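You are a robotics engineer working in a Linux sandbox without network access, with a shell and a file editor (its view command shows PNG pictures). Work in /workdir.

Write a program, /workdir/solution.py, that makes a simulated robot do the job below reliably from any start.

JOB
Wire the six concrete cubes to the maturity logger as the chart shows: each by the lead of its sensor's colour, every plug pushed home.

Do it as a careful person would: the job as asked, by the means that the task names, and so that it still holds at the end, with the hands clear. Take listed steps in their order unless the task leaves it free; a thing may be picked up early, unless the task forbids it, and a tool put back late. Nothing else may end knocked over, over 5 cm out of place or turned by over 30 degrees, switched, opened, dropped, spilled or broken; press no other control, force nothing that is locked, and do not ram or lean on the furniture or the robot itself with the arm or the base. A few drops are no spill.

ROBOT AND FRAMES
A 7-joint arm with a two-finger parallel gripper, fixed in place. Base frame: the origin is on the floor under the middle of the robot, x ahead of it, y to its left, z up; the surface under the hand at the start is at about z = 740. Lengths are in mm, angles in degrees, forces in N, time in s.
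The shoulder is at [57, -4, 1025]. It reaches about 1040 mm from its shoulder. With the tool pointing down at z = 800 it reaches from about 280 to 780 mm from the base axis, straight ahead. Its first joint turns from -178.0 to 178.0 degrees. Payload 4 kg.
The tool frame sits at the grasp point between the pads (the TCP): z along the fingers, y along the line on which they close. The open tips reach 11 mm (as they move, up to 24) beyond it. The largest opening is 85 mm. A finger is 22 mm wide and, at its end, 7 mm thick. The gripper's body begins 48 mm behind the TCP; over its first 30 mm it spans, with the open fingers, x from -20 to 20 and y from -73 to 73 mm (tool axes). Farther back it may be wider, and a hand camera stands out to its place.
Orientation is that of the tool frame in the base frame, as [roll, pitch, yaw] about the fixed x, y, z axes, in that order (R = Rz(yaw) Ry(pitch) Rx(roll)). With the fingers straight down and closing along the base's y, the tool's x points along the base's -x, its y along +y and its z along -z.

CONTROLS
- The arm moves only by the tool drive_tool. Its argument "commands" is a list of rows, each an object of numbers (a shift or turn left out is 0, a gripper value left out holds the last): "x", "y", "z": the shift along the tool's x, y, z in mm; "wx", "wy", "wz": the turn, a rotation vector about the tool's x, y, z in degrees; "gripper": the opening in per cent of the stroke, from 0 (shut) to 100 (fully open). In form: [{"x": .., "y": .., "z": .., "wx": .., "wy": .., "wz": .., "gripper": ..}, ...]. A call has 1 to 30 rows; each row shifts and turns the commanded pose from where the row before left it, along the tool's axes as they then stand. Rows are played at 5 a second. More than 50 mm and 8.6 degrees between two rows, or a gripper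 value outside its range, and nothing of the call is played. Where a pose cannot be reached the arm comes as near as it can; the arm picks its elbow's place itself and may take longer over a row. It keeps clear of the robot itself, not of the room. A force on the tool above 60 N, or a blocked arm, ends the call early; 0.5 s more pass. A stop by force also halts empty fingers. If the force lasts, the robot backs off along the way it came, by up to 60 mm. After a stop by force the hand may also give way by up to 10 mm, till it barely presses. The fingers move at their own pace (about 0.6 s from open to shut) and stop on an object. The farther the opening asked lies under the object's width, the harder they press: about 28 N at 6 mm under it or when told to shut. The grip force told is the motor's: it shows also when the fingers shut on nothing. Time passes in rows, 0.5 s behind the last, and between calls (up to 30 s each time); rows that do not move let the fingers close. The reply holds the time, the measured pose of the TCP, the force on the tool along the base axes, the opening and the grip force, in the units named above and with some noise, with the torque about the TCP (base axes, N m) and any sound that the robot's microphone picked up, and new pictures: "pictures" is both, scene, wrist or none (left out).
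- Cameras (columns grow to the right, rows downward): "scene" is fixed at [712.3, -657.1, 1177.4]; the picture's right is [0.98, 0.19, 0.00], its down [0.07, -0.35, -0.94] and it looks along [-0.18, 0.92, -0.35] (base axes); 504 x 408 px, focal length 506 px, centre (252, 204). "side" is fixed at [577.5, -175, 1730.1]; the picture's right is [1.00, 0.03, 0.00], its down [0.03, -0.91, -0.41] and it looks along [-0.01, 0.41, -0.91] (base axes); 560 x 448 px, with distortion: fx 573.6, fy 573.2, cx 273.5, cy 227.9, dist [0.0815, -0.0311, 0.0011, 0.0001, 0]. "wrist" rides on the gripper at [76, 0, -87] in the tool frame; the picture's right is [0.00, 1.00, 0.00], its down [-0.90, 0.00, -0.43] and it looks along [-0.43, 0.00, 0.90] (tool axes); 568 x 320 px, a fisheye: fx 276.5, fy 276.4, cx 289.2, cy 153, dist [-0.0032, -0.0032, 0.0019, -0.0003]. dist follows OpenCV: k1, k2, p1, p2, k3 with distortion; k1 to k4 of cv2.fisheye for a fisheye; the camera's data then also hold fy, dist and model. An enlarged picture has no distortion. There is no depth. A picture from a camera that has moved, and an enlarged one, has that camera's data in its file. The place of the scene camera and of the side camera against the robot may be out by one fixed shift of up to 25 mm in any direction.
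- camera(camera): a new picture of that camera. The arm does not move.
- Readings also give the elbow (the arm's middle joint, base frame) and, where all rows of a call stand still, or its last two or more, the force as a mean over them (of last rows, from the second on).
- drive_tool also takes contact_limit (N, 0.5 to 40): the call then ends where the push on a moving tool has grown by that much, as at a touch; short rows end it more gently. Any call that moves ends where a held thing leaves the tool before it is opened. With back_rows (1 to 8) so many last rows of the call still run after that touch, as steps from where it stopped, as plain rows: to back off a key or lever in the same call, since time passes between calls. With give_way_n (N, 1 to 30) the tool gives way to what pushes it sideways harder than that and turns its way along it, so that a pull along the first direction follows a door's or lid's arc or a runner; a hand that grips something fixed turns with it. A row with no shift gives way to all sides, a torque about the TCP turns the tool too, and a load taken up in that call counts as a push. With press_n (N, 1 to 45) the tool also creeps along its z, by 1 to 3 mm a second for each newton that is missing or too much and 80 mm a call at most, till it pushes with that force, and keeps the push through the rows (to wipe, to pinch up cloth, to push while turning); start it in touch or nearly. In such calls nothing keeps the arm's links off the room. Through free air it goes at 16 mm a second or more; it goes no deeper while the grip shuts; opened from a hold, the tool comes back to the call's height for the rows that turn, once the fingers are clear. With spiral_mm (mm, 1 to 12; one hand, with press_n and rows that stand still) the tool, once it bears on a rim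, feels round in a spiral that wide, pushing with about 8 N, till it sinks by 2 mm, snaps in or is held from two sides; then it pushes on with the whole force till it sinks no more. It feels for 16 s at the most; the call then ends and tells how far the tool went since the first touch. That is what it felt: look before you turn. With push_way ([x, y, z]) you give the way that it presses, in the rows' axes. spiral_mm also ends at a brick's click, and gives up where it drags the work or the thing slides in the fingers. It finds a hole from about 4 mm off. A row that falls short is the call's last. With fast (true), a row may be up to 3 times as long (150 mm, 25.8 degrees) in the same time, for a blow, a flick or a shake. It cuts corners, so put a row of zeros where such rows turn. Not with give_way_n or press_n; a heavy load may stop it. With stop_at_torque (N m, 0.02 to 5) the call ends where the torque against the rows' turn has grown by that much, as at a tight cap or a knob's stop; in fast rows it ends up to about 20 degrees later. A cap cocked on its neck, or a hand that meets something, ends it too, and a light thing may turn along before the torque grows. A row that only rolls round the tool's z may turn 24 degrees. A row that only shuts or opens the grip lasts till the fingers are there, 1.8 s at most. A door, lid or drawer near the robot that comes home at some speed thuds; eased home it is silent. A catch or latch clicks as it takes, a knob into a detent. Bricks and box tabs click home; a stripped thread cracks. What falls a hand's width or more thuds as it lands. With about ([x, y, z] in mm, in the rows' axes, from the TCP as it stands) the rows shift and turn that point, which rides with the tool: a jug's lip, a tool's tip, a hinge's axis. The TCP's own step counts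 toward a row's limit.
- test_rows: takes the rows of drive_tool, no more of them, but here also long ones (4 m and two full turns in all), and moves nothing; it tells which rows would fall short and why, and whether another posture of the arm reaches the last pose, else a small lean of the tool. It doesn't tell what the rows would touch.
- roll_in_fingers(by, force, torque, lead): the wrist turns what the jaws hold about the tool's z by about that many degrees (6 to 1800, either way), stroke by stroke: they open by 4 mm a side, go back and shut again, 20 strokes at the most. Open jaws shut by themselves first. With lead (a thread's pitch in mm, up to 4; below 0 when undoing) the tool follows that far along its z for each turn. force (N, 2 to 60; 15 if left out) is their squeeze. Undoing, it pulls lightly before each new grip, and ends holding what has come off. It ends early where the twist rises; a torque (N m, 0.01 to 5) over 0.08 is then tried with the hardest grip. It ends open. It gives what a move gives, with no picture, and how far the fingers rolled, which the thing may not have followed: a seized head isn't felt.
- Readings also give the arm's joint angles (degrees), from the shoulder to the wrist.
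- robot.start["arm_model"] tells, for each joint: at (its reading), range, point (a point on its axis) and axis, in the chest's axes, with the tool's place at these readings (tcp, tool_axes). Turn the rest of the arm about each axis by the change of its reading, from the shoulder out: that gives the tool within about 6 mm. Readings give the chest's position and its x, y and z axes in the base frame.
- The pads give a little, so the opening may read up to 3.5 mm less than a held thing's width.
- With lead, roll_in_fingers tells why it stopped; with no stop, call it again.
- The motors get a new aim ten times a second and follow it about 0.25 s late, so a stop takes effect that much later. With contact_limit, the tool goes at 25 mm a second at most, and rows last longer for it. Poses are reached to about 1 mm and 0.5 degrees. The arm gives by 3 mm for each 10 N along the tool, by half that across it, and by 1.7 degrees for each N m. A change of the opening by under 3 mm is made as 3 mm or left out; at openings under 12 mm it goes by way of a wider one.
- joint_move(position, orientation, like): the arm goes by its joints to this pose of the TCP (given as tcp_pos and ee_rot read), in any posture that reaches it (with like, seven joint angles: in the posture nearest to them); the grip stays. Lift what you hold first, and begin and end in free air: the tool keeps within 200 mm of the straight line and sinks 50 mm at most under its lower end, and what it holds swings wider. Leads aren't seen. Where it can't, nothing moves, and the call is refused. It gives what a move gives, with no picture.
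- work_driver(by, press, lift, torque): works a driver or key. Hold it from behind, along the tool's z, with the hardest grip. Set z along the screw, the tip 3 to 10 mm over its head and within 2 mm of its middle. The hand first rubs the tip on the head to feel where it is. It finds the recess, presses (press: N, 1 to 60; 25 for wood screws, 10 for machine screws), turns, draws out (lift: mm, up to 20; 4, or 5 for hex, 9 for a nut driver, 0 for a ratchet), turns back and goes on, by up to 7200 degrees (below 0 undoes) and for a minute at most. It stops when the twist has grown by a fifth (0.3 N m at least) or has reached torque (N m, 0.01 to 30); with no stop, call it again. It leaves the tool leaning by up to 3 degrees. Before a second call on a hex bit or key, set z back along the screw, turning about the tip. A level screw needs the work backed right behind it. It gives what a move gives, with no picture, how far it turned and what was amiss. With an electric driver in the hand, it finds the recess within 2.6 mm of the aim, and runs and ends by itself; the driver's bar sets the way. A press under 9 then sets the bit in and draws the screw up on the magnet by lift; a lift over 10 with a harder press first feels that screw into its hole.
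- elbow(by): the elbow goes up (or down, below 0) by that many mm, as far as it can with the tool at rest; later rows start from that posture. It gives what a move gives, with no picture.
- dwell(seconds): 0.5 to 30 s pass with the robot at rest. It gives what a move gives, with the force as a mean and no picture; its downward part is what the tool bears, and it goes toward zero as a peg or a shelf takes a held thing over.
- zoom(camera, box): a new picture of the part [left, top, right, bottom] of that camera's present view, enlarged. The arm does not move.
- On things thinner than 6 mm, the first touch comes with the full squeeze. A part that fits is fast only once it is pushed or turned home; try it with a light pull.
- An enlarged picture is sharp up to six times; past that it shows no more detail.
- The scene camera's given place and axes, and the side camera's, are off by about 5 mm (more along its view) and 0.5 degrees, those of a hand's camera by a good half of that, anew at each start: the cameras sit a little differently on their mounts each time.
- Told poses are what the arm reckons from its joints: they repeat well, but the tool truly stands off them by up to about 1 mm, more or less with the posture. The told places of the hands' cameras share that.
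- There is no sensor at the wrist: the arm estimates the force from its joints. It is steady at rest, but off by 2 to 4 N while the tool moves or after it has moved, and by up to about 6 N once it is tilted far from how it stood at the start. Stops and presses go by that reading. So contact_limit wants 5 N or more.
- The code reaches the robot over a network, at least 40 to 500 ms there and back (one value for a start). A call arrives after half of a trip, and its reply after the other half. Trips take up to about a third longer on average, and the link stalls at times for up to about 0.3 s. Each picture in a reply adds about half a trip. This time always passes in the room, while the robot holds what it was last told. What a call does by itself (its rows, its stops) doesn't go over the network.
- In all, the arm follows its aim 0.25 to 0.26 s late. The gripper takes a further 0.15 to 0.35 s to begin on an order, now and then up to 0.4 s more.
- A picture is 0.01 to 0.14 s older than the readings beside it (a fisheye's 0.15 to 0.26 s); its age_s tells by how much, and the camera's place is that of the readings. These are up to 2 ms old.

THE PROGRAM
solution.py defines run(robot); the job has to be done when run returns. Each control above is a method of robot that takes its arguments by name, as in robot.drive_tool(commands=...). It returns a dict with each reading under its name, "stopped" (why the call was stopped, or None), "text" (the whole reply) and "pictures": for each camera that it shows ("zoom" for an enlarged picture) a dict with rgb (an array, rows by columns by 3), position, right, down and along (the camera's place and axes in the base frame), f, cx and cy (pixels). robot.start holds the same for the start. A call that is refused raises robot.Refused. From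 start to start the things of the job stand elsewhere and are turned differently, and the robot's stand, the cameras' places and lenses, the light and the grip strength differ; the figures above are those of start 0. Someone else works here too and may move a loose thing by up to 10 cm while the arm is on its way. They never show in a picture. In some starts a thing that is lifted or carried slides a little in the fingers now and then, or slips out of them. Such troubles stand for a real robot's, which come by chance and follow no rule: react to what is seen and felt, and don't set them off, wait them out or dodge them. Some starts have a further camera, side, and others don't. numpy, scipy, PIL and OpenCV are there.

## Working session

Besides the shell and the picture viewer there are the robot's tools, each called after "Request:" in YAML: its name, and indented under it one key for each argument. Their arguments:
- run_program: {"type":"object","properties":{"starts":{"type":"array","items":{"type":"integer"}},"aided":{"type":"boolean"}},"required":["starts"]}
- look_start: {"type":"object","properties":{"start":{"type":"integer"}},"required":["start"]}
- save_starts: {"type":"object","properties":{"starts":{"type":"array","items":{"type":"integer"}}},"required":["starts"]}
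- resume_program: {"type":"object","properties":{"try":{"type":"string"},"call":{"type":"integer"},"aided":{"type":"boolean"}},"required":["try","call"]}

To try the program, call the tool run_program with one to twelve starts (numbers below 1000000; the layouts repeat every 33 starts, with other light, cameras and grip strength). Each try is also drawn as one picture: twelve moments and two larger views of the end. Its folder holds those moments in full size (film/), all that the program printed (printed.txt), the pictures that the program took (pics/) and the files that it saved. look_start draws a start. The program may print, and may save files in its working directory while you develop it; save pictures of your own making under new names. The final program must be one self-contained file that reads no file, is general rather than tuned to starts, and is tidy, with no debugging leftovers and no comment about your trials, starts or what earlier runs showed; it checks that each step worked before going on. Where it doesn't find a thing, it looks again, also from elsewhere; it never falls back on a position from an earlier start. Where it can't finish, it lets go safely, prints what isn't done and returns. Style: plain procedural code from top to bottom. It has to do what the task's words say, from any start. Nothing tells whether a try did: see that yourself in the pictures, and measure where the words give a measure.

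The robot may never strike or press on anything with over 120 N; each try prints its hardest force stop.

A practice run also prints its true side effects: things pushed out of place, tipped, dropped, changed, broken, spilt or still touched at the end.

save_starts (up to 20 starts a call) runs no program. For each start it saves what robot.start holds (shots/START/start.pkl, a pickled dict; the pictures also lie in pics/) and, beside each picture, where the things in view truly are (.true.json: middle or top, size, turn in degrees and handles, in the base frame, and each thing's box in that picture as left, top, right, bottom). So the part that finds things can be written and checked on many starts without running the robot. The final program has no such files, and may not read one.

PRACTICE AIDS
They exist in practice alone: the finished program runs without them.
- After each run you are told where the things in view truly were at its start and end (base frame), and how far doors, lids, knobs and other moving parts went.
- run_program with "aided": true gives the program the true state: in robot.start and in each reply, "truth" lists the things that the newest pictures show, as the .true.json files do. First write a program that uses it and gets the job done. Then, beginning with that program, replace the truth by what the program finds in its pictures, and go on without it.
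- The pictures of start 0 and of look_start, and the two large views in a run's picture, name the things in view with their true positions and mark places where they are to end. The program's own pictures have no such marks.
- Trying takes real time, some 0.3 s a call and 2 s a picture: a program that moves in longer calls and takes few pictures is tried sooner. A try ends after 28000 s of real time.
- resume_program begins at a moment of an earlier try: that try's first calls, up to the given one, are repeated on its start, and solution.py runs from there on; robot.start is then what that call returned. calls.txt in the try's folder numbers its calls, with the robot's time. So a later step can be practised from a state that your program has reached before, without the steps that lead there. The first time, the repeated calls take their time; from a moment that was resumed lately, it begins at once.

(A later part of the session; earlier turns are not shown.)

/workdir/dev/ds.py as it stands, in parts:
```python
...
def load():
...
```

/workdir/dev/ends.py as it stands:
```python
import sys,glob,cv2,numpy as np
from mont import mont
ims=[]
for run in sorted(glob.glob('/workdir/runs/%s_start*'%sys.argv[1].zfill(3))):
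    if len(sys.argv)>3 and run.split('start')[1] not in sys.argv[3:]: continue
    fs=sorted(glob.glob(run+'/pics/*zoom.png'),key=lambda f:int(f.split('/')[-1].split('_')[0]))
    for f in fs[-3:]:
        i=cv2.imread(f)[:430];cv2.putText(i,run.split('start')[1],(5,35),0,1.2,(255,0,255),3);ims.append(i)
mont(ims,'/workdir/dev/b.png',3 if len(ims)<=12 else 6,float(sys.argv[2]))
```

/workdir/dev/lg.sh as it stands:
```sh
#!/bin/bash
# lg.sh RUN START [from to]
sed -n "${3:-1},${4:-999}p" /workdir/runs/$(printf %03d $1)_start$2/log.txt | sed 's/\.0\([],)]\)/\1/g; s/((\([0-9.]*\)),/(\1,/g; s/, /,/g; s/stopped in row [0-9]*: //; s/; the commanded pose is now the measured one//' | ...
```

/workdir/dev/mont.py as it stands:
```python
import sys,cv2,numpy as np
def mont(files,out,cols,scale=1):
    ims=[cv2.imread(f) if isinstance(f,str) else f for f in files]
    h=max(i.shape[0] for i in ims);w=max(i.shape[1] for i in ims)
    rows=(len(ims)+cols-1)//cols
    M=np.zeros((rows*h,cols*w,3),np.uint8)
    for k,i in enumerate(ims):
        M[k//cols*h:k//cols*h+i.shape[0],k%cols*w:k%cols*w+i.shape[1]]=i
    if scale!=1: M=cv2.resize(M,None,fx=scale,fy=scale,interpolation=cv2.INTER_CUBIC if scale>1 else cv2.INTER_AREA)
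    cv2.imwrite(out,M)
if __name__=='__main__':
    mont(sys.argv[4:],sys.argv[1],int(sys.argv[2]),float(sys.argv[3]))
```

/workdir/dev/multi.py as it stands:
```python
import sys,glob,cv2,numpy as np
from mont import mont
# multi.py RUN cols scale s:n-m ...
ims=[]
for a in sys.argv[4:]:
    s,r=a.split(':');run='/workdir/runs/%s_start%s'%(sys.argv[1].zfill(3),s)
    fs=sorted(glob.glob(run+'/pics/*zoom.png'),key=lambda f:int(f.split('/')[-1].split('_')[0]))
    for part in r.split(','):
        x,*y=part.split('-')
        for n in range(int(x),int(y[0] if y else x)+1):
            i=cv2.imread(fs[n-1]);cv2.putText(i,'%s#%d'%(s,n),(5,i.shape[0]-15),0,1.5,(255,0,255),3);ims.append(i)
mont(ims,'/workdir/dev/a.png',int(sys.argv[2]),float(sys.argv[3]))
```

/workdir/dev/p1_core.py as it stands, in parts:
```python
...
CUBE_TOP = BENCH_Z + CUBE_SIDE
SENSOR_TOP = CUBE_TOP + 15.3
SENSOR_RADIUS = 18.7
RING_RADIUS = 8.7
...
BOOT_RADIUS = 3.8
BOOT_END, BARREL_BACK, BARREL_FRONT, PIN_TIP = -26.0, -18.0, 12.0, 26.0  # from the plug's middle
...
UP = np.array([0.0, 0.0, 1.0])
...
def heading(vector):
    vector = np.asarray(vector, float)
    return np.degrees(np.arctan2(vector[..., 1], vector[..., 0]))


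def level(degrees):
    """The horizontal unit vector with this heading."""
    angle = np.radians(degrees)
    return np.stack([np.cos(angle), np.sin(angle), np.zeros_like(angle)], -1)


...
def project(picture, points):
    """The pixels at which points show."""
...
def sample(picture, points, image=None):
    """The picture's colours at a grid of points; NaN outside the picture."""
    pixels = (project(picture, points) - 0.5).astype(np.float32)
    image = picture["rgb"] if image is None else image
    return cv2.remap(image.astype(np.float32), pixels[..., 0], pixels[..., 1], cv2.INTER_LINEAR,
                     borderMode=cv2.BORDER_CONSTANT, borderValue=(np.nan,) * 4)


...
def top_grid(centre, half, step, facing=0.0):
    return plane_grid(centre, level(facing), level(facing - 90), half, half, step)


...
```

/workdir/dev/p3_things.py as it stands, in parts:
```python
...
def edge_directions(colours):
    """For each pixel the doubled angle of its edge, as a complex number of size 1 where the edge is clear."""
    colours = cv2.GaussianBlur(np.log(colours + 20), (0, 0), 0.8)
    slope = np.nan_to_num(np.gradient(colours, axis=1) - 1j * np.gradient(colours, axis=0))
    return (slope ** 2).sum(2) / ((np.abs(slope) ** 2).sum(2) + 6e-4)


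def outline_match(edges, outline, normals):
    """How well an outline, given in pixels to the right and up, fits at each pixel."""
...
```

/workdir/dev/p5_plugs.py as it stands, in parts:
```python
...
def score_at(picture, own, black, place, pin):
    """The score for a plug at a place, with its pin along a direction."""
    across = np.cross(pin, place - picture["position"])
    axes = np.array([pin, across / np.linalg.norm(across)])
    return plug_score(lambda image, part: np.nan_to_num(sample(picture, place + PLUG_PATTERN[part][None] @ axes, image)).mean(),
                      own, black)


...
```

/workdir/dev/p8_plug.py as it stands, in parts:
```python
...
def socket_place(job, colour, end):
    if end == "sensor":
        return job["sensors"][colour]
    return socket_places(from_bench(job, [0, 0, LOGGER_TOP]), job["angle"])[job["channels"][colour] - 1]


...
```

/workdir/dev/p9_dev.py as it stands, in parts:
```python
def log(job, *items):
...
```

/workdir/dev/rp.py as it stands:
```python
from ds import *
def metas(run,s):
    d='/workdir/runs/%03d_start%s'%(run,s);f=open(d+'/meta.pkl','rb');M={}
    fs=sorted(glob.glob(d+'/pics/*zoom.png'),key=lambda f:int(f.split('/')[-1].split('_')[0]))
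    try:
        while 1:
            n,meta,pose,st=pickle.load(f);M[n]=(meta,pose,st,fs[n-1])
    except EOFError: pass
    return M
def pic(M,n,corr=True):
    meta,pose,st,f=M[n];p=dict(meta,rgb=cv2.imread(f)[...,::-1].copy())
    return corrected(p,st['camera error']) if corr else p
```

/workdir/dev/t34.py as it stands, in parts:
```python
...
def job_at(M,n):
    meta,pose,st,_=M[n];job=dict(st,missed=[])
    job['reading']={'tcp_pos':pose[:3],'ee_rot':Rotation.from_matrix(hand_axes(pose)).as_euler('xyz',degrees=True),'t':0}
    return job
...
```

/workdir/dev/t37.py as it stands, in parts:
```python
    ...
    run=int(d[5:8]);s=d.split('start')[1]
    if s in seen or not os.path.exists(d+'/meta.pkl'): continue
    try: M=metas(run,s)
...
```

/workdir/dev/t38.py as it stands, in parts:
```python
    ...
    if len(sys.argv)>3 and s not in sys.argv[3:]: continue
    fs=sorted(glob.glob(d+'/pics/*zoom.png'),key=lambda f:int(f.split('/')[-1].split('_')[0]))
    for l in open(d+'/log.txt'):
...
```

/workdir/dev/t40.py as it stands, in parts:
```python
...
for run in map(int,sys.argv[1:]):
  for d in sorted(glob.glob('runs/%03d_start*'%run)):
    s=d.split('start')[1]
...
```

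View /workdir/dev/a.png

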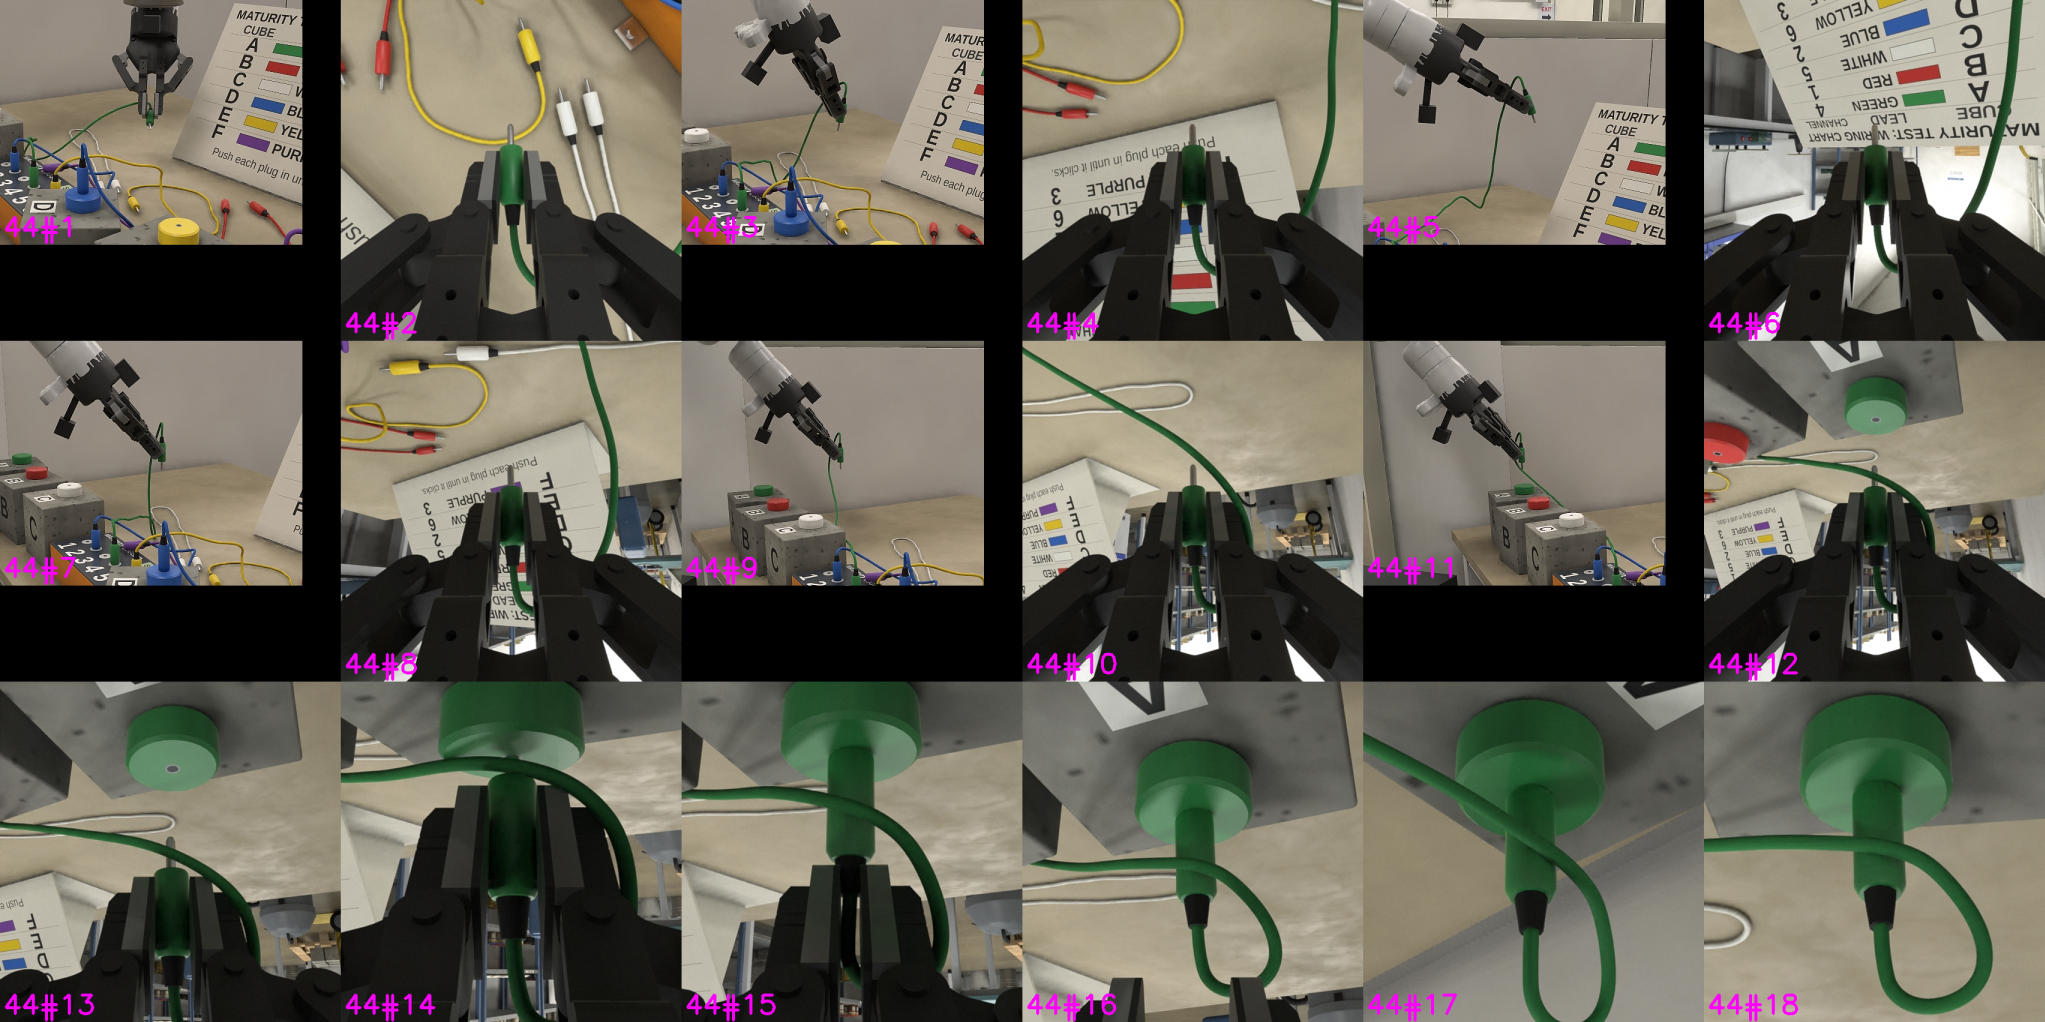

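```bash
cd /workdir/dev; bash lg.sh 25 44 | grep "seat\|REFUSED" | cut -c1-100; python3 multi.py 25 5 0.7 44:17-32
```

```text
1142 #17 seat green sensor
1154 #17   REFUSED [108.7,366,1050,-144.8,-37,0] [28,10.7,-94.3,118,-128.4,-70.5,-108.8] [41,13,-78,
1157 #18 seat green sensor
1165 #19 seat blue logger
1174 #20 seat blue logger
1189 #21 seat purple logger
1201 #22 seat purple logger
1214 #23 seat green logger
1226 #24 seat green logger
1239 #25 seat yellow logger
1249 #26 seat yellow logger
1259 #27 seat blue sensor
1264 #28 seat blue sensor
1280 #29 seat yellow sensor
1289 #30 seat yellow sensor
1296 #31 seat purple sensor
1301 #32 seat purple sensor
```

View /workdir/dev/a.png

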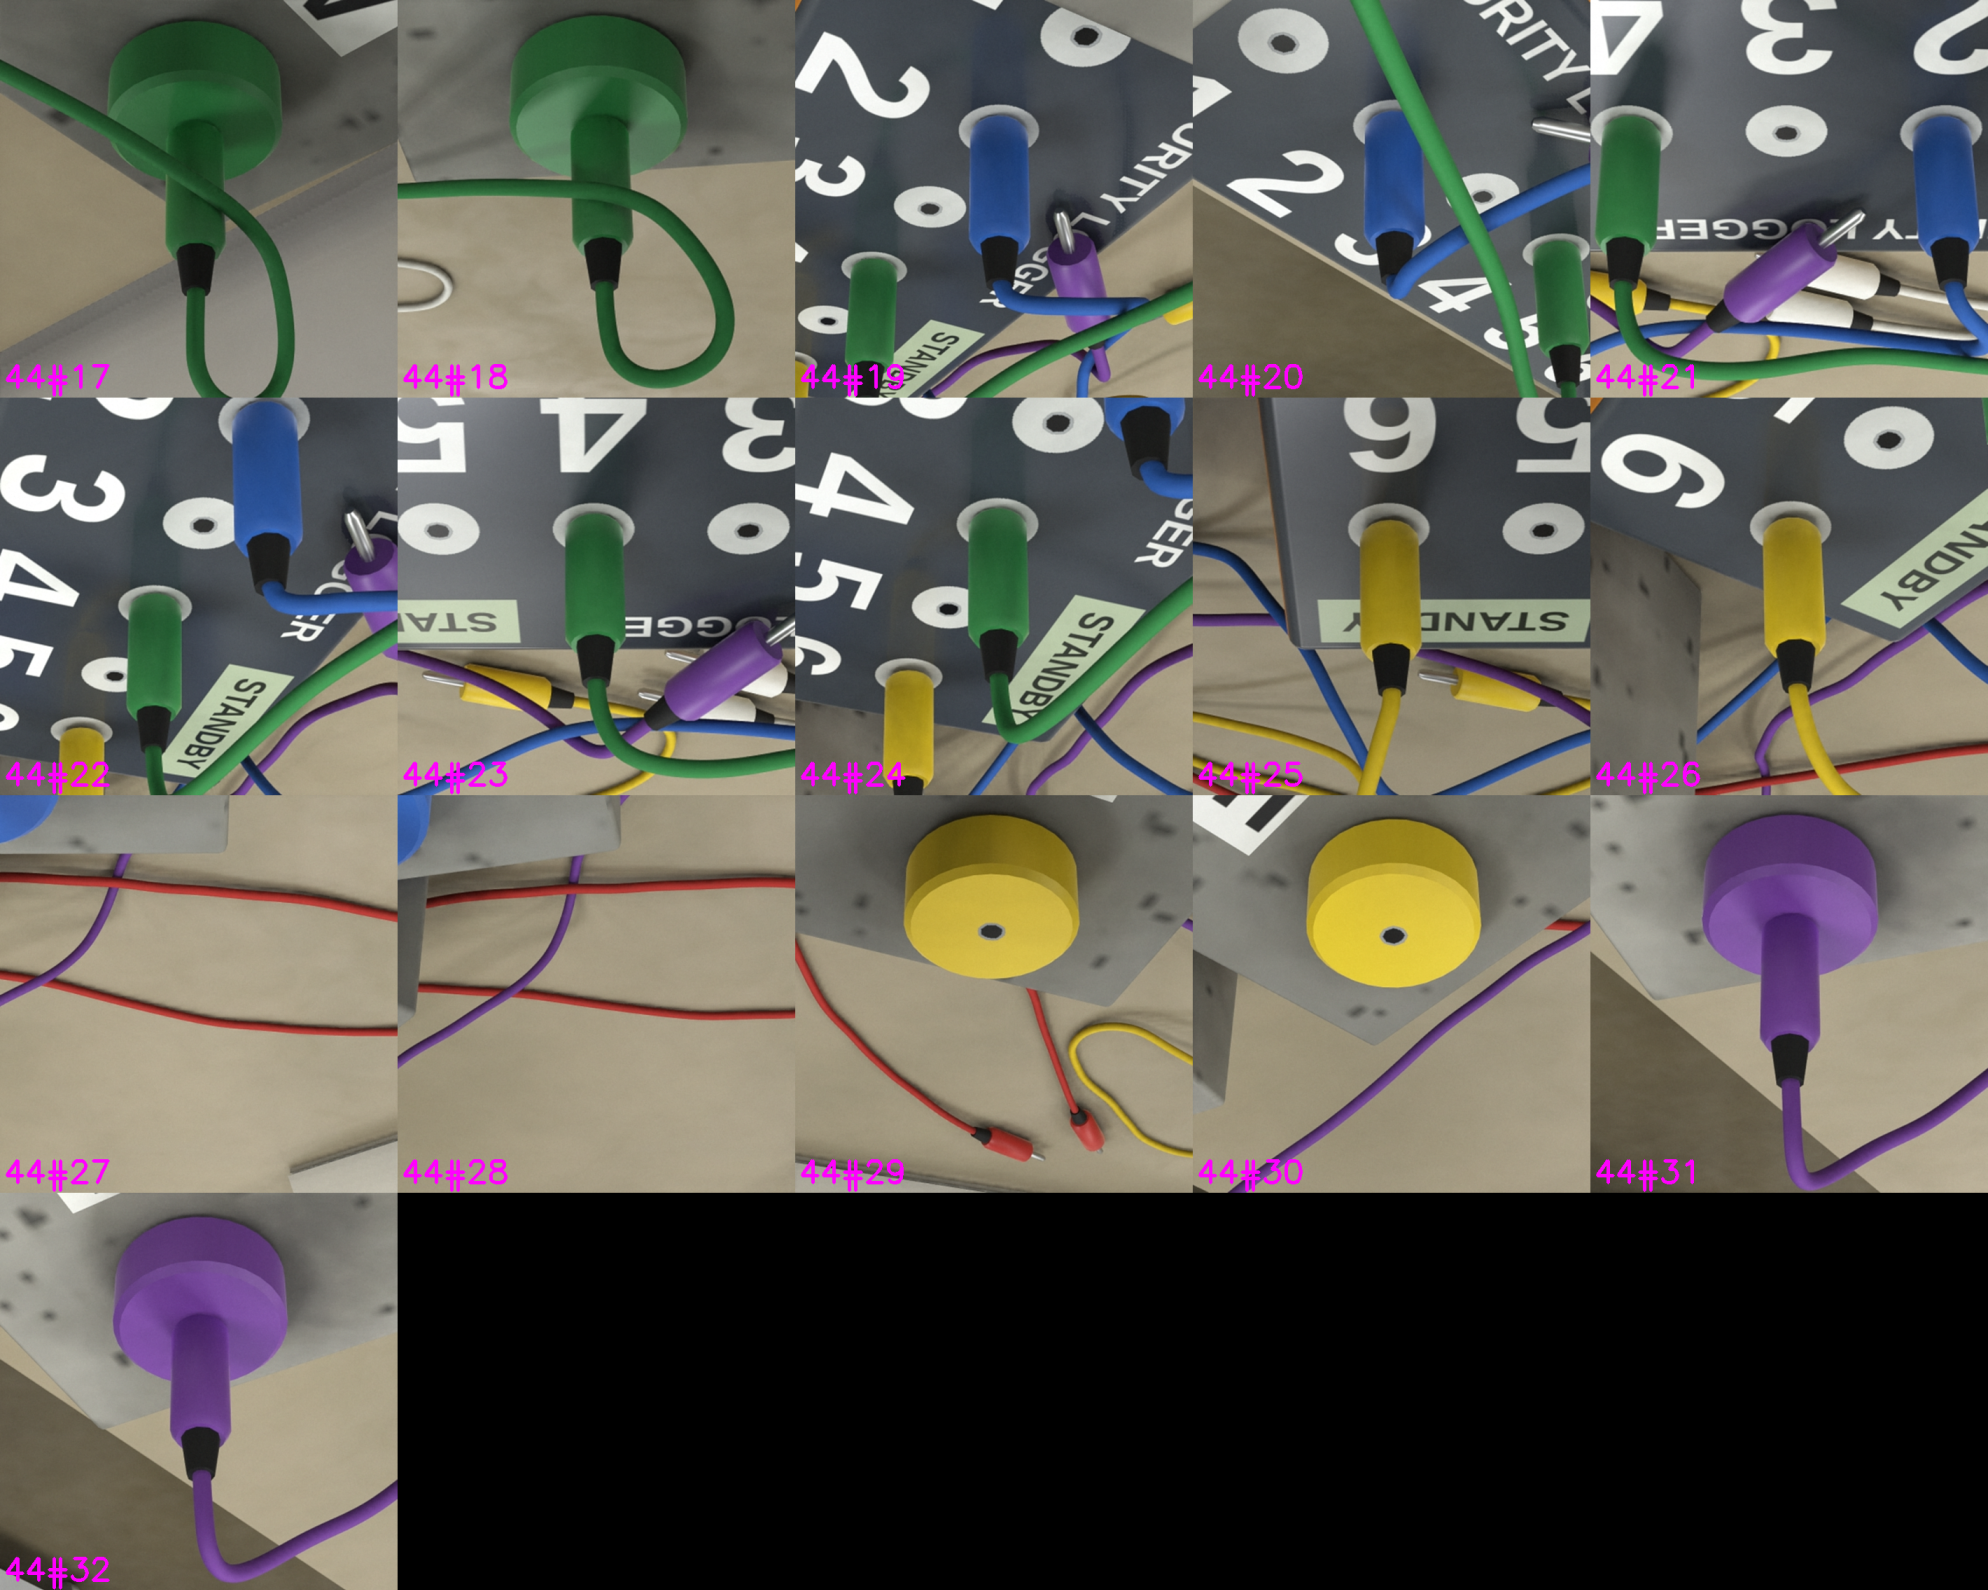

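```bash
cd /workdir; cat > dev/t41.py <<'E'
from t34 import *
M=metas(23,44)
for n in (13,27,70,99): print(n,{k:v.round(1).tolist() for k,v in M[n][2]['sensors'].items()})
M=metas(25,44) if 0 else None
E
python3 dev/t41.py; grep moved runs/023_start44/log.txt;  bash dev/lg.sh 25 44 | grep -B8 "#27 seat" | cut -c1-120;  bash dev/lg.sh 25 44 | grep -B4 "#28 seat" | cut -c1-120
```

```text
13 {'yellow': [720.1, -104.6, 855.3], 'red': [265.4, 323.3, 855.3], 'white': [370.6, 234.5, 855.3], 'blue': [642.1, 1.0, 855.3], 'purple': [809.1, -209.0, 855.3], 'green': [183.6, 418.9, 855.3]}
27 {'yellow': [720.1, -104.6, 855.3], 'red': [265.4, 323.3, 855.3], 'white': [370.6, 234.5, 855.3], 'blue': [642.1, 1.0, 855.3], 'purple': [809.1, -209.0, 855.3], 'green': [183.6, 418.9, 855.3]}
70 {'yellow': [720.1, -104.6, 855.3], 'red': [265.4, 323.3, 855.3], 'white': [370.6, 234.5, 855.3], 'blue': [642.1, 1.0, 855.3], 'purple': [809.1, -209.0, 855.3], 'green': [183.6, 418.9, 855.3]}
99 {'yellow': [720.1, -104.6, 855.3], 'red': [265.4, 323.3, 855.3], 'white': [370.6, 234.5, 855.3], 'blue': [642.1, 1.0, 855.3], 'purple': [809.1, -209.0, 855.3], 'green': [183.6, 418.9, 855.3]}
1566 #99 moved {'r': 1, 'w': 1, 'g': 3}
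1570 #100 moved {'w': 35}
1576 #101 moved {'y': 3, 'b': 3, 'p': 2}
1239 #25   way 30.99 30.99 n 2 turn -55.12 flips 0 top 990.00 q [-63,11,-97,132,-114,-38,-92]
1244 #25 at [-5,-101,929] -131 [-17,-0]
1246 #25 at [7,-53,990] -145 [-37,-0]
1249 #26 seat yellow logger
1249 #26   way 22.18 22.18 n 3 turn 25.03 flips 0 top 1050.00 q [-68,44,-100,107,-117,-52,-34]
1251 #26 at [8,-52,940] -145 [-37,-0]
1254 #26 at [118,-25,990] -126 [-37,-0]
1257 #26 at [154,-17,1050] -120 [-37,-0]
1259 #27 seat blue sensor
1257 #26 at [154,-17,1050] -120 [-37,-0]
1259 #27 seat blue sensor
1259 #27   way 10.45 10.45 n 1 turn -10.21 flips 0 top 1050.00 q [-65,33,-93,109,-118,-47,-47]
1262 #27 at [146,-10,1050] -130 [-37,0]
1264 #28 seat blue sensor
```

```bash
cd /workdir; cat > dev/seat.py <<'E'
def socket_seen(picture, hole, end):
    """Where a socket's ring or a sensor stands, by the part of its outline that a plug can't hide, and how well that matches."""
    arcs = [(RING_RADIUS, 0, np.arange(-120, 121, 3))]
    if end == "sensor":
        arcs = [(SENSOR_RADIUS, CUBE_TOP - SENSOR_TOP, np.arange(-81, 82, 3)), (SENSOR_RADIUS - 1, 0, np.r_[111:151:3, -150:-110:3])]
    towards, middle = heading(picture["position"] - hole), project(picture, hole)
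    outline, onward = (project(picture, np.vstack([hole + z * UP + radius * level(towards + turn + around) for radius, z, around in arcs]))
                       for turn in (0, 1))
    match = outline_match(edge_directions(np.float32(picture["rgb"])), (outline - middle) * [1, -1], 90 - heading(onward - outline))
    grid = top_grid(hole, 3 if end == "logger" else 14, 0.2)
    match = np.nan_to_num(sample(picture, grid, cv2.GaussianBlur(match, (0, 0), 1.5)))
    return grid.reshape(-1, 3)[match.argmax()], match.max()


def rise_at(picture, hole):
    """How far a plug stands above its seat, by where its black boot begins, and how clear that step is."""
    towards = heading(picture["position"] - hole)
    heights = BARREL_FRONT - BARREL_BACK + np.arange(-8, 16, 0.1)
    strip = hole + heights[:, None, None] * UP + BOOT_RADIUS * level(towards + np.arange(-24, 25, 6))
    light = np.log(np.nan_to_num(sample(picture, strip).max(2)) + 20).mean(1)
    steps = np.correlate(light, np.r_[np.ones(25), -np.ones(25)] / 25, "valid")
    return heights[25 + steps.argmax()] - (BARREL_FRONT - BARREL_BACK), steps.max()
E
cat > dev/t42.py <<'E'
from t34 import *
exec(open('dev/seat.py').read())
rows=[];ims=[]
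for run in map(int,sys.argv[1:]):
  for d in sorted(glob.glob('runs/%03d_start*'%run)):
    s=d.split('start')[1];M=metas(run,s) if run!=25 else None
    if run==25:
        f=open(d+'/meta.pkl','rb');M={};fs=sorted(glob.glob(d+'/pics/*zoom.png'),key=lambda f:int(f.split('/')[-1].split('_')[0]))
        try:
            while 1:
                n,meta,pose,st=pickle.load(f);M[n]=(meta,pose,st,fs[n-1])
        except EOFError: pass
    L=[l.replace(', ',',').split() for l in open(d+'/log.txt')]
    col,end='green','sensor'
    for i,w in enumerate(L):
        if w[2] in('==','seat'): col,end=w[3:5]
        if w[2]=='push' and float(w[3])>2 and float(w[3])<9 or w[2]=='seat':
            n=int(w[1][1:])+(w[2]=='push')
            if n not in M: continue
            job=job_at(M,n);p=pic(M,n);hole=socket_place(job,col,end)
            seen,m=socket_seen(p,hole,end);r,c=rise_at(p,seen)
            v=p['position']-hole
            rows.append((run,s,n,col[0]+end[0].upper(),int(w[5]) if w[2]=='push' else 2,np.degrees(np.arccos(v[2]/np.linalg.norm(v))),m,np.linalg.norm(seen-hole),r,c))
for e in 'LS':
    a=np.array([r[5:] for r in rows if r[4] and r[3][1]==e]);print(e,len(a));print(np.percentile(a,[0,2,10,50,90,98,100],axis=0).round(2))
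    med=np.median(a[:,3])
    for r in rows:
        if r[3][1]==e and (abs(r[8]-med)>0.7 or r[4]!=1 or r[6]<0.4 or r[9]<0.4): print('%d %s#%d %s click %d slope %.0f match %.2f off %.1f rise %.1f step %.2f'%r)
E
python3 dev/t42.py 23 20 25
```

```text
L 154
[[50.92  0.09  0.   -1.6  -0.02]
 [51.64  0.41  0.2  -1.5   0.82]
 [57.3   0.64  0.4  -1.4   0.88]
 [59.21  0.79  1.   -1.1   1.1 ]
 [61.69  0.86  2.2  -0.7   1.31]
 [65.09  0.88  2.61  1.77  1.35]
 [68.7   0.89  2.97 10.7   1.39]]
23 31#148 rL click 1 slope 56 match 0.76 off 0.6 rise 0.5 step 1.17
23 31#164 wL click 1 slope 59 match 0.77 off 1.2 rise 1.8 step 1.24
23 34#91 gL click 1 slope 57 match 0.70 off 0.4 rise -0.3 step 0.99
23 34#104 yL click 1 slope 62 match 0.34 off 2.6 rise -1.6 step 1.35
20 20#96 yL click 1 slope 61 match 0.63 off 1.4 rise 2.7 step 0.99
20 21#79 pL click 1 slope 58 match 0.09 off 1.4 rise -1.4 step 0.92
20 24#56 pL click 0 slope 65 match 0.82 off 0.6 rise 9.0 step 0.49
20 26#35 wL click 0 slope 63 match 0.77 off 0.7 rise 0.9 step 1.24
20 26#43 wL click 1 slope 59 match 0.36 off 1.0 rise -1.2 step 1.28
20 26#79 gL click 1 slope 60 match 0.45 off 0.9 rise 1.3 step 0.92
25 44#19 bL click 2 slope 51 match 0.85 off 0.8 rise -0.6 step 1.27
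25 44#20 bL click 2 slope 51 match 0.53 off 1.2 rise -0.7 step 1.21
25 44#21 pL click 2 slope 52 match 0.87 off 1.0 rise 10.7 step -0.02
25 44#22 pL click 2 slope 52 match 0.61 off 0.7 rise 5.3 step 0.01
25 44#23 gL click 2 slope 52 match 0.85 off 0.6 rise -0.8 step 1.00
25 44#24 gL click 2 slope 52 match 0.87 off 1.0 rise -1.0 step 1.07
25 44#25 yL click 2 slope 52 match 0.85 off 0.4 rise 1.2 step 1.38
25 44#26 yL click 2 slope 52 match 0.87 off 0.8 rise 0.8 step 1.39
S 142
[[46.24  0.16  0.   -1.8   0.01]
 [51.01  0.27  0.2  -1.7   0.15]
 [56.69  0.37  0.45 -1.3   0.89]
 [59.28  0.51  1.21 -1.    1.1 ]
 [61.37  0.8   2.33 -0.41  1.34]
 [65.66  0.88  4.28  2.53  1.39]
 [67.52  0.92 18.57 13.2   1.41]]
23 28#64 gS click 1 slope 58 match 0.39 off 0.6 rise -1.3 step 0.90
23 29#37 wS click 1 slope 61 match 0.80 off 0.0 rise 0.1 step 1.25
23 30#26 wS click 1 slope 60 match 0.33 off 2.1 rise -1.4 step 1.37
23 30#38 bS click 1 slope 60 match 0.37 off 0.2 rise -1.2 step 1.00
23 30#50 gS click 1 slope 59 match 0.35 off 1.8 rise -0.9 step 0.94
23 30#62 pS click 1 slope 60 match 0.34 off 0.8 rise -1.0 step 1.00
23 30#87 yS click 1 slope 59 match 0.34 off 0.4 rise -0.8 step 1.25
23 31#104 wS click 1 slope 56 match 0.35 off 1.6 rise -0.9 step 1.39
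23 31#116 pS click 1 slope 59 match 0.39 off 1.7 rise -1.3 step 0.90
23 31#130 gS click 1 slope 59 match 0.38 off 1.2 rise -1.2 step 0.88
23 32#82 gS click 1 slope 61 match 0.37 off 1.4 rise -1.3 step 0.89
23 38#101 pS click 1 slope 65 match 0.77 off 3.1 rise -1.8 step 1.06
23 38#118 yS click 1 slope 63 match 0.87 off 3.2 rise -1.8 step 1.27
23 44#41 pS click 1 slope 59 match 0.38 off 0.6 rise -0.8 step 0.96
23 44#60 yS click 0 slope 58 match 0.43 off 0.4 rise 2.7 step 1.23
23 44#73 gS click 0 slope 62 match 0.25 off 0.8 rise 1.3 step 1.08
23 44#74 gS click 1 slope 61 match 0.20 off 0.6 rise 1.0 step 1.00
23 50#66 gS click 1 slope 61 match 0.38 off 1.0 rise -1.1 step 0.90
20 12#97 rS click 1 slope 58 match 0.38 off 1.8 rise -0.7 step 1.20
20 14#71 gS click 1 slope 68 match 0.28 off 2.6 rise -0.8 step 1.05
20 16#91 rS click 1 slope 59 match 0.66 off 0.7 rise 1.7 step 1.10
20 20#74 bS click 1 slope 59 match 0.50 off 0.4 rise -0.1 step 1.09
20 20#89 gS click 0 slope 58 match 0.45 off 9.4 rise 1.4 step 0.94
20 20#90 gS click 1 slope 62 match 0.47 off 9.2 rise 0.3 step 0.78
20 21#39 bS click 1 slope 58 match 0.37 off 1.0 rise -0.9 step 0.99
20 21#63 gS click 1 slope 58 match 0.33 off 2.4 rise -1.3 step 0.87
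20 23#94 yS click 1 slope 60 match 0.57 off 1.3 rise 1.1 step 1.22
20 27#27 bS click 1 slope 66 match 0.33 off 1.3 rise -1.1 step 1.06
20 27#52 wS click 1 slope 57 match 0.36 off 1.1 rise -0.9 step 1.32
20 27#64 pS click 1 slope 59 match 0.36 off 0.4 rise -0.8 step 1.00
20 27#94 rS click 0 slope 58 match 0.43 off 0.6 rise 3.2 step 1.17
20 27#95 rS click 1 slope 57 match 0.40 off 0.0 rise -0.6 step 1.16
25 44#17 gS click 2 slope 51 match 0.83 off 0.6 rise 0.1 step 0.90
25 44#18 gS click 2 slope 52 match 0.78 off 0.8 rise -0.4 step 0.92
25 44#27 bS click 2 slope 51 match 0.19 off 14.0 rise 13.2 step 0.01
25 44#28 bS click 2 slope 51 match 0.16 off 18.6 rise 9.2 step 0.01
25 44#29 yS click 2 slope 51 match 0.91 off 0.6 rise -1.7 step 0.01
25 44#30 yS click 2 slope 46 match 0.92 off 0.4 rise 6.3 step 0.18
25 44#31 pS click 2 slope 51 match 0.84 off 0.6 rise -0.7 step 1.13
25 44#32 pS click 2 slope 47 match 0.84 off 0.6 rise -0.8 step 1.13
```

```bash
cd /workdir/dev; python3 multi.py 23 4 0.8 31:148,164 29:37 34:91; cp a.png b.png; python3 multi.py 20 4 0.8 20:96,90,74 26:79,35 16:91 23:94 21:79; python3 mont.py a.png 1 1 b.png a.png; python3 - <<'E'
import cv2
a=cv2.imread('a.png');import numpy as np
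keep=a.max((1,2))>0;cv2.imwrite('a.png',a[keep])
E
```

```text
(no output)
```

View /workdir/dev/a.png

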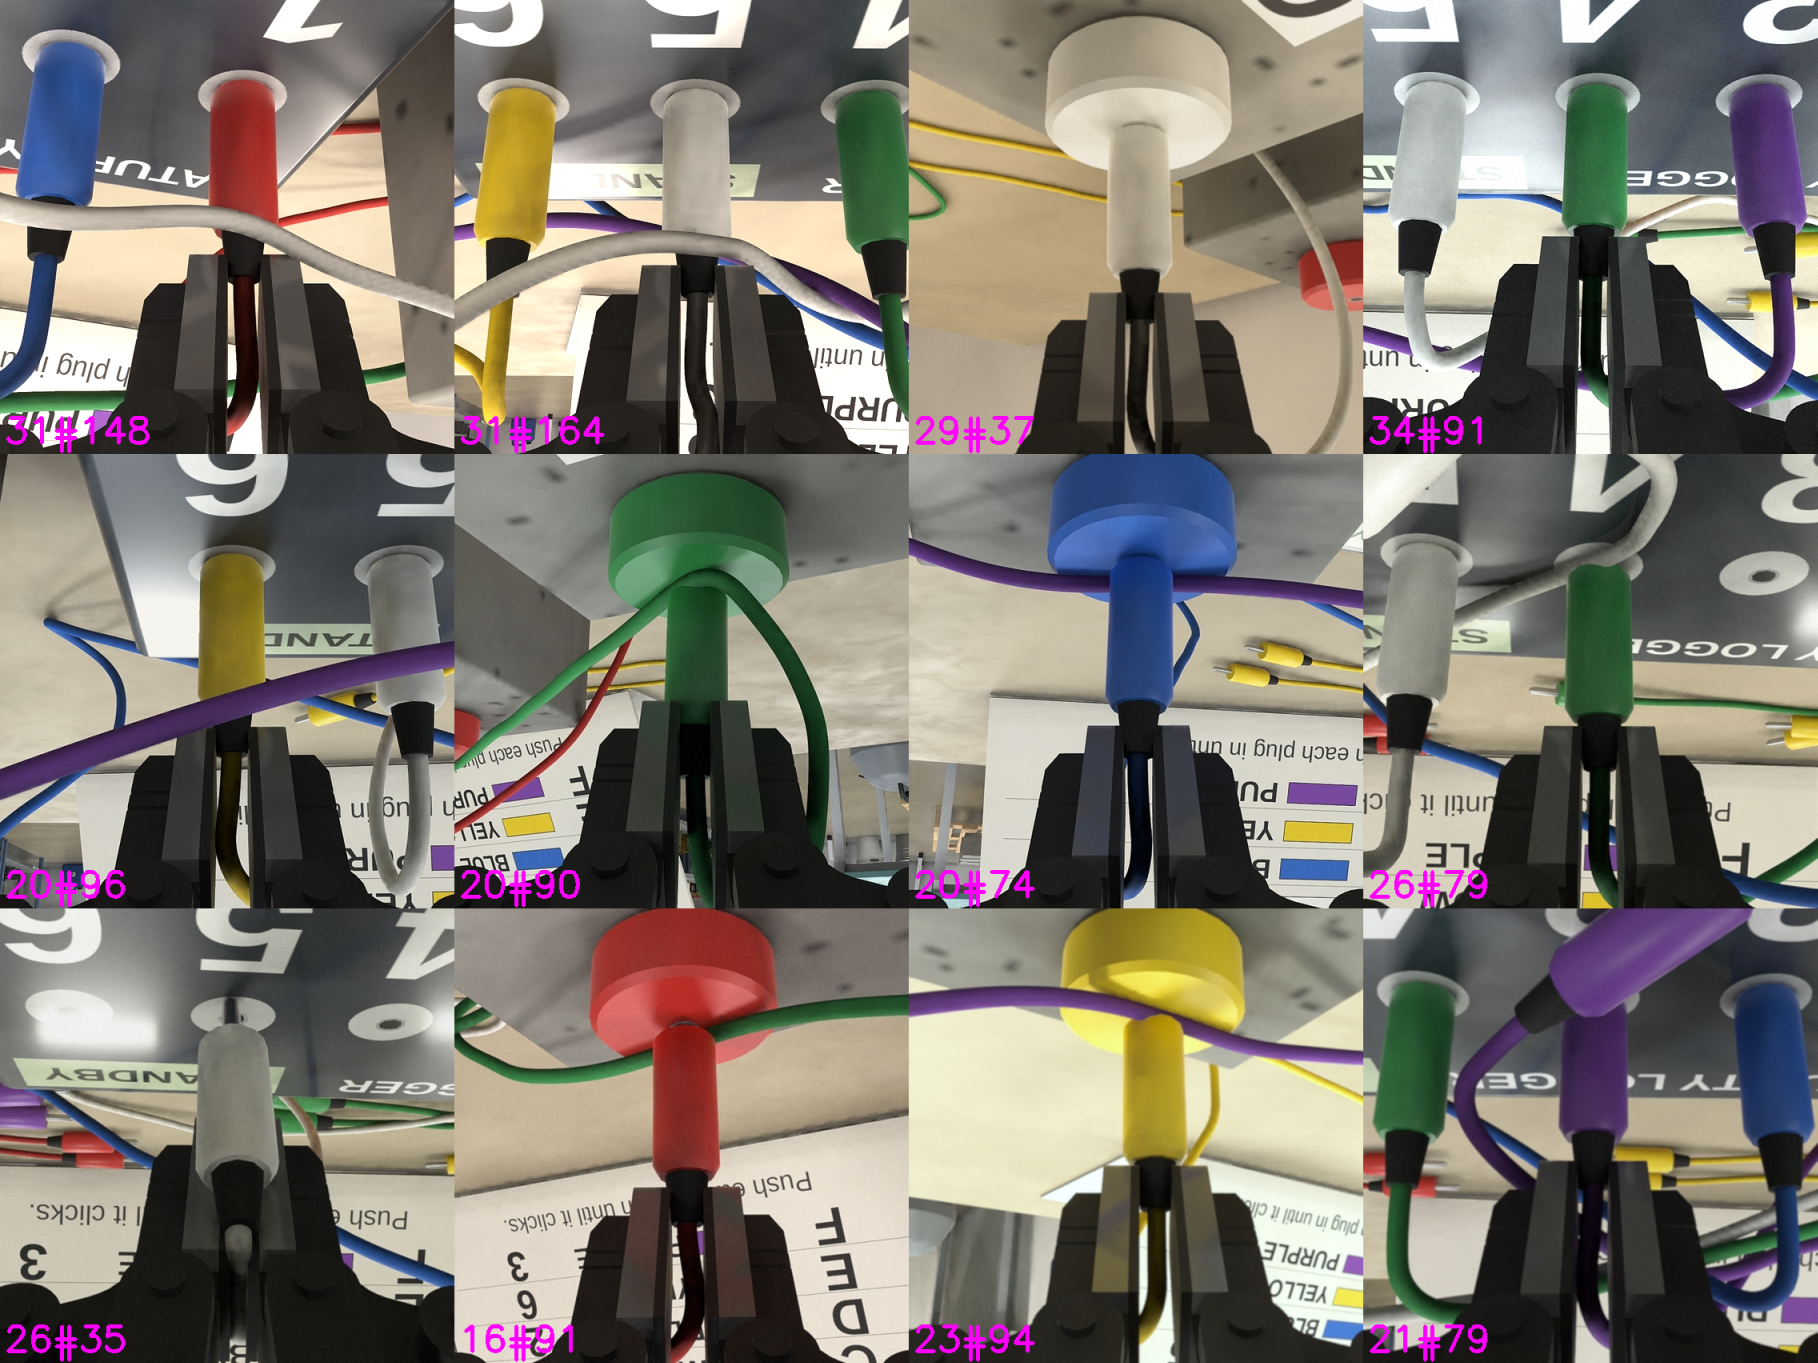

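```bash
cd /workdir/dev; for a in 20:74 26:79 16:91 23:94 20:90; do s=${a%:*}; n=${a#*:}; grep -A9 -E "#$((n-3)) +hole|#$((n-2)) +hole" ../runs/020_start$s/log.txt | grep -v way | cut -c1-130; echo; done; python3 multi.py 20 5 0.7 20:71-74 20:103 26:76-79 26:140 16:88-91 16:104 23:91-94 23:102 2>&1 | tail -1
```

```text
1386 #72  hole facing -75.00 0.92 [-1.2, 0.5] fit ((3.6), 2, (1.09))
1394 #72  poke 0 0 depth 8.64 11.70
1401 #73  boot 6.80 [0.5, -0.3, -0.7]
1404 #73   bear (18, 0, 0) [8.1, 0.0, 0.0] [11.7, -0.1, -0.9] [-0.1, -0.2, 0.4] 6.50 0 
1406 #73   bear (30, 0, 0) [8.2, 0.0, 0.4] [20.5, -0.5, -2.1] [-1.8, -0.8, 0.9] 6.50 0 
1408 #73   bear (36, 0, 0) [7.0, 0.2, 1.0] [25.0, -0.8, -2.1] [-5.2, -0.9, 1.1] 6.50 1 
1410 #73   bear (26, 0, 0) [0.4, 0.4, 0.9] [25.6, -0.7, -0.3] [-5.2, -0.7, 0.7] 6.50 1 
1412 #73   bear (3, 0, 0) [-10.2, 0.3, 0.1] [10.6, -0.5, 1.3] [-5.2, -0.4, -0.2] 6.50 1 
1412 #73  push 6.80 click 1
1418 #74 == green logger

1063 #77  hole facing -85.00 0.33 [1.9, 0.8] fit ((1.2), 0, (0.86))
1070 #77  poke 0 0 depth 8.71 11.70
1076 #78  boot 6.80 [0.2, 0.2, -0.3]
1080 #78   bear (18, 0, 0) [8.1, 0.0, 0.0] [15.5, 0.4, -0.4] [-0.3, -0.6, 1.1] 6.80 0 
1082 #78   bear (30, 0, 0) [6.5, -0.2, 0.2] [24.0, -0.3, -0.4] [-4.0, -0.1, 1.4] 6.80 0 
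1084 #78   bear (36, 0, 0) [5.4, 0.2, 0.2] [33.0, 1.1, -1.4] [-5.6, -0.2, 1.2] 7.30 0 
1085 #78   bear (38, -3, 0) [2.2, -1.7, 0.6] [34.3, -2.1, -0.8] [-6.2, 0.4, 1.2] 7.30 0 
1087 #78   bear (40, 3, 0) [2.6, 1.9, 0.4] [39.9, 1.1, -1.6] [-6.6, -0.2, 0.8] 7.30 1 
1089 #78   bear (26, 0, 0) [-6.3, -0.5, 0.7] [25.8, -1.9, 0.6] [-6.4, -0.4, 0.5] 7.30 1 
1091 #78   bear (3, 0, 0) [-10.3, 0.8, -0.3] [4.4, -1.5, 2.1] [-6.2, -0.0, -0.1] 7.30 1 

1431 #89  hole facing -120.00 0.79 [0.6, 0.7] fit ((-2.4), -1, (1.1))
1439 #89  poke 0 0 depth 10.21 11.60
1445 #90  boot 6.80 [1.0, -0.2, -0.2]
1448 #90   bear (18, 0, 0) [8.1, 0.0, 0.0] [12.2, -0.1, 0.4] [-1.2, 0.8, -0.8] 6.80 0 
1450 #90   bear (30, 0, 0) [8.0, 0.0, -0.2] [23.9, 2.1, 1.9] [-2.9, 1.0, -1.8] 6.80 0 
1452 #90   bear (36, 0, 0) [5.4, -0.5, -0.9] [31.4, 2.0, 1.4] [-4.2, 1.5, -2.0] 7.20 1 
1454 #90   bear (26, 0, 0) [-2.4, 0.0, -0.6] [27.6, 1.4, 0.9] [-4.2, 1.6, -2.0] 7.20 1 
1456 #90   bear (3, 0, 0) [-11.1, 0.1, -0.5] [9.7, 0.5, -1.8] [-3.0, 2.1, -0.8] 7.20 1 
1456 #90  push 6.80 click 1

1430 #92  hole facing -60.00 0.99 [0.2, 0.7] fit ((0.4), 1, (1.06))
1436 #92  poke 0 0 depth 9.04 11.70
1443 #93  boot 6.80 [0.1, -0.1, 0.3]
1446 #93   bear (18, 0, 0) [8.1, 0.0, 0.0] [10.9, 0.7, -0.0] [-0.2, 0.2, 0.3] 6.80 0 
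1448 #93   bear (30, 0, 0) [8.6, -0.3, 0.0] [22.1, 0.1, -2.7] [-1.7, 0.6, 1.3] 6.80 0 
1450 #93   bear (36, 0, 0) [6.3, -0.0, 1.2] [28.9, -1.3, -2.3] [-3.6, 0.6, 1.1] 6.80 0 
1452 #93   bear (38, -3, 0) [4.1, -0.7, 1.0] [29.5, -0.9, -1.6] [-7.2, 1.3, 0.3] 7.30 1 
1454 #93   bear (26, 0, 0) [-1.6, 0.4, 0.7] [28.2, -0.6, -1.3] [-7.2, 1.3, 0.3] 7.30 1 
1456 #93   bear (3, 0, 0) [-11.3, 0.3, 0.6] [11.3, -0.7, 2.7] [-7.1, 1.1, -1.0] 6.80 1 
1456 #93  push 6.80 click 1

1686 #87  hole facing -115.00 0.94 [-0.6, 0.2] fit ((1.8), -1, (0.97))
1692 #87  poke 0 0 depth 10.34 11.70
1702 #88  boot 6.80 [0.2, 2.1, 4.5]
1706 #88   bear (18, 0, 0) [8.1, 0.0, 0.0] [13.5, -0.1, 1.3] [-2.7, -0.0, -0.6] 6.80 0 
1708 #88   bear (30, 0, 0) [7.4, 0.0, -0.6] [28.0, 1.6, 4.7] [-3.4, 0.2, -1.3] 6.80 0 
1710 #88   bear (36, 0, 0) [3.6, -0.7, -2.1] [26.1, 1.6, 3.0] [-7.7, 1.8, 0.6] 6.80 0 
1712 #88   bear (38, -3, 0) [5.4, 0.3, -0.9] [34.6, 3.0, 2.3] [-9.0, 2.1, 0.9] 6.80 0 
1714 #88   bear (40, 3, 0) [2.4, 0.6, -0.6] [38.8, 3.8, 3.1] [-9.5, 2.4, 0.8] 6.80 0 
1716 #88   bear (42, 0, -3) [1.4, 0.9, -0.7] [41.7, 5.3, 2.7] [-9.9, 2.3, 1.1] 6.80 0 
1718 #88   bear (44, 0, 3) [1.0, 0.8, 0.1] [43.8, 5.6, 3.0] [-10.1, 2.4, 1.2] 6.80 0 

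IndexError: list index out of range
```

```bash
cd /workdir/dev; python3 multi.py 20 5 0.7 20:72-74,87-90 26:77-79 16:89-91 23:92-94; cp a.png c.png; python3 ends.py 20 0.6 20 16 23 26; python3 mont.py a.png 1 1 c.png b.png;python3 - <<'E'
import cv2
a=cv2.imread('a.png');import numpy as np
keep=a.max((1,2))>0;cv2.imwrite('a.png',a[keep])
E
cp c.png a.png
```

```text
(no output)
```

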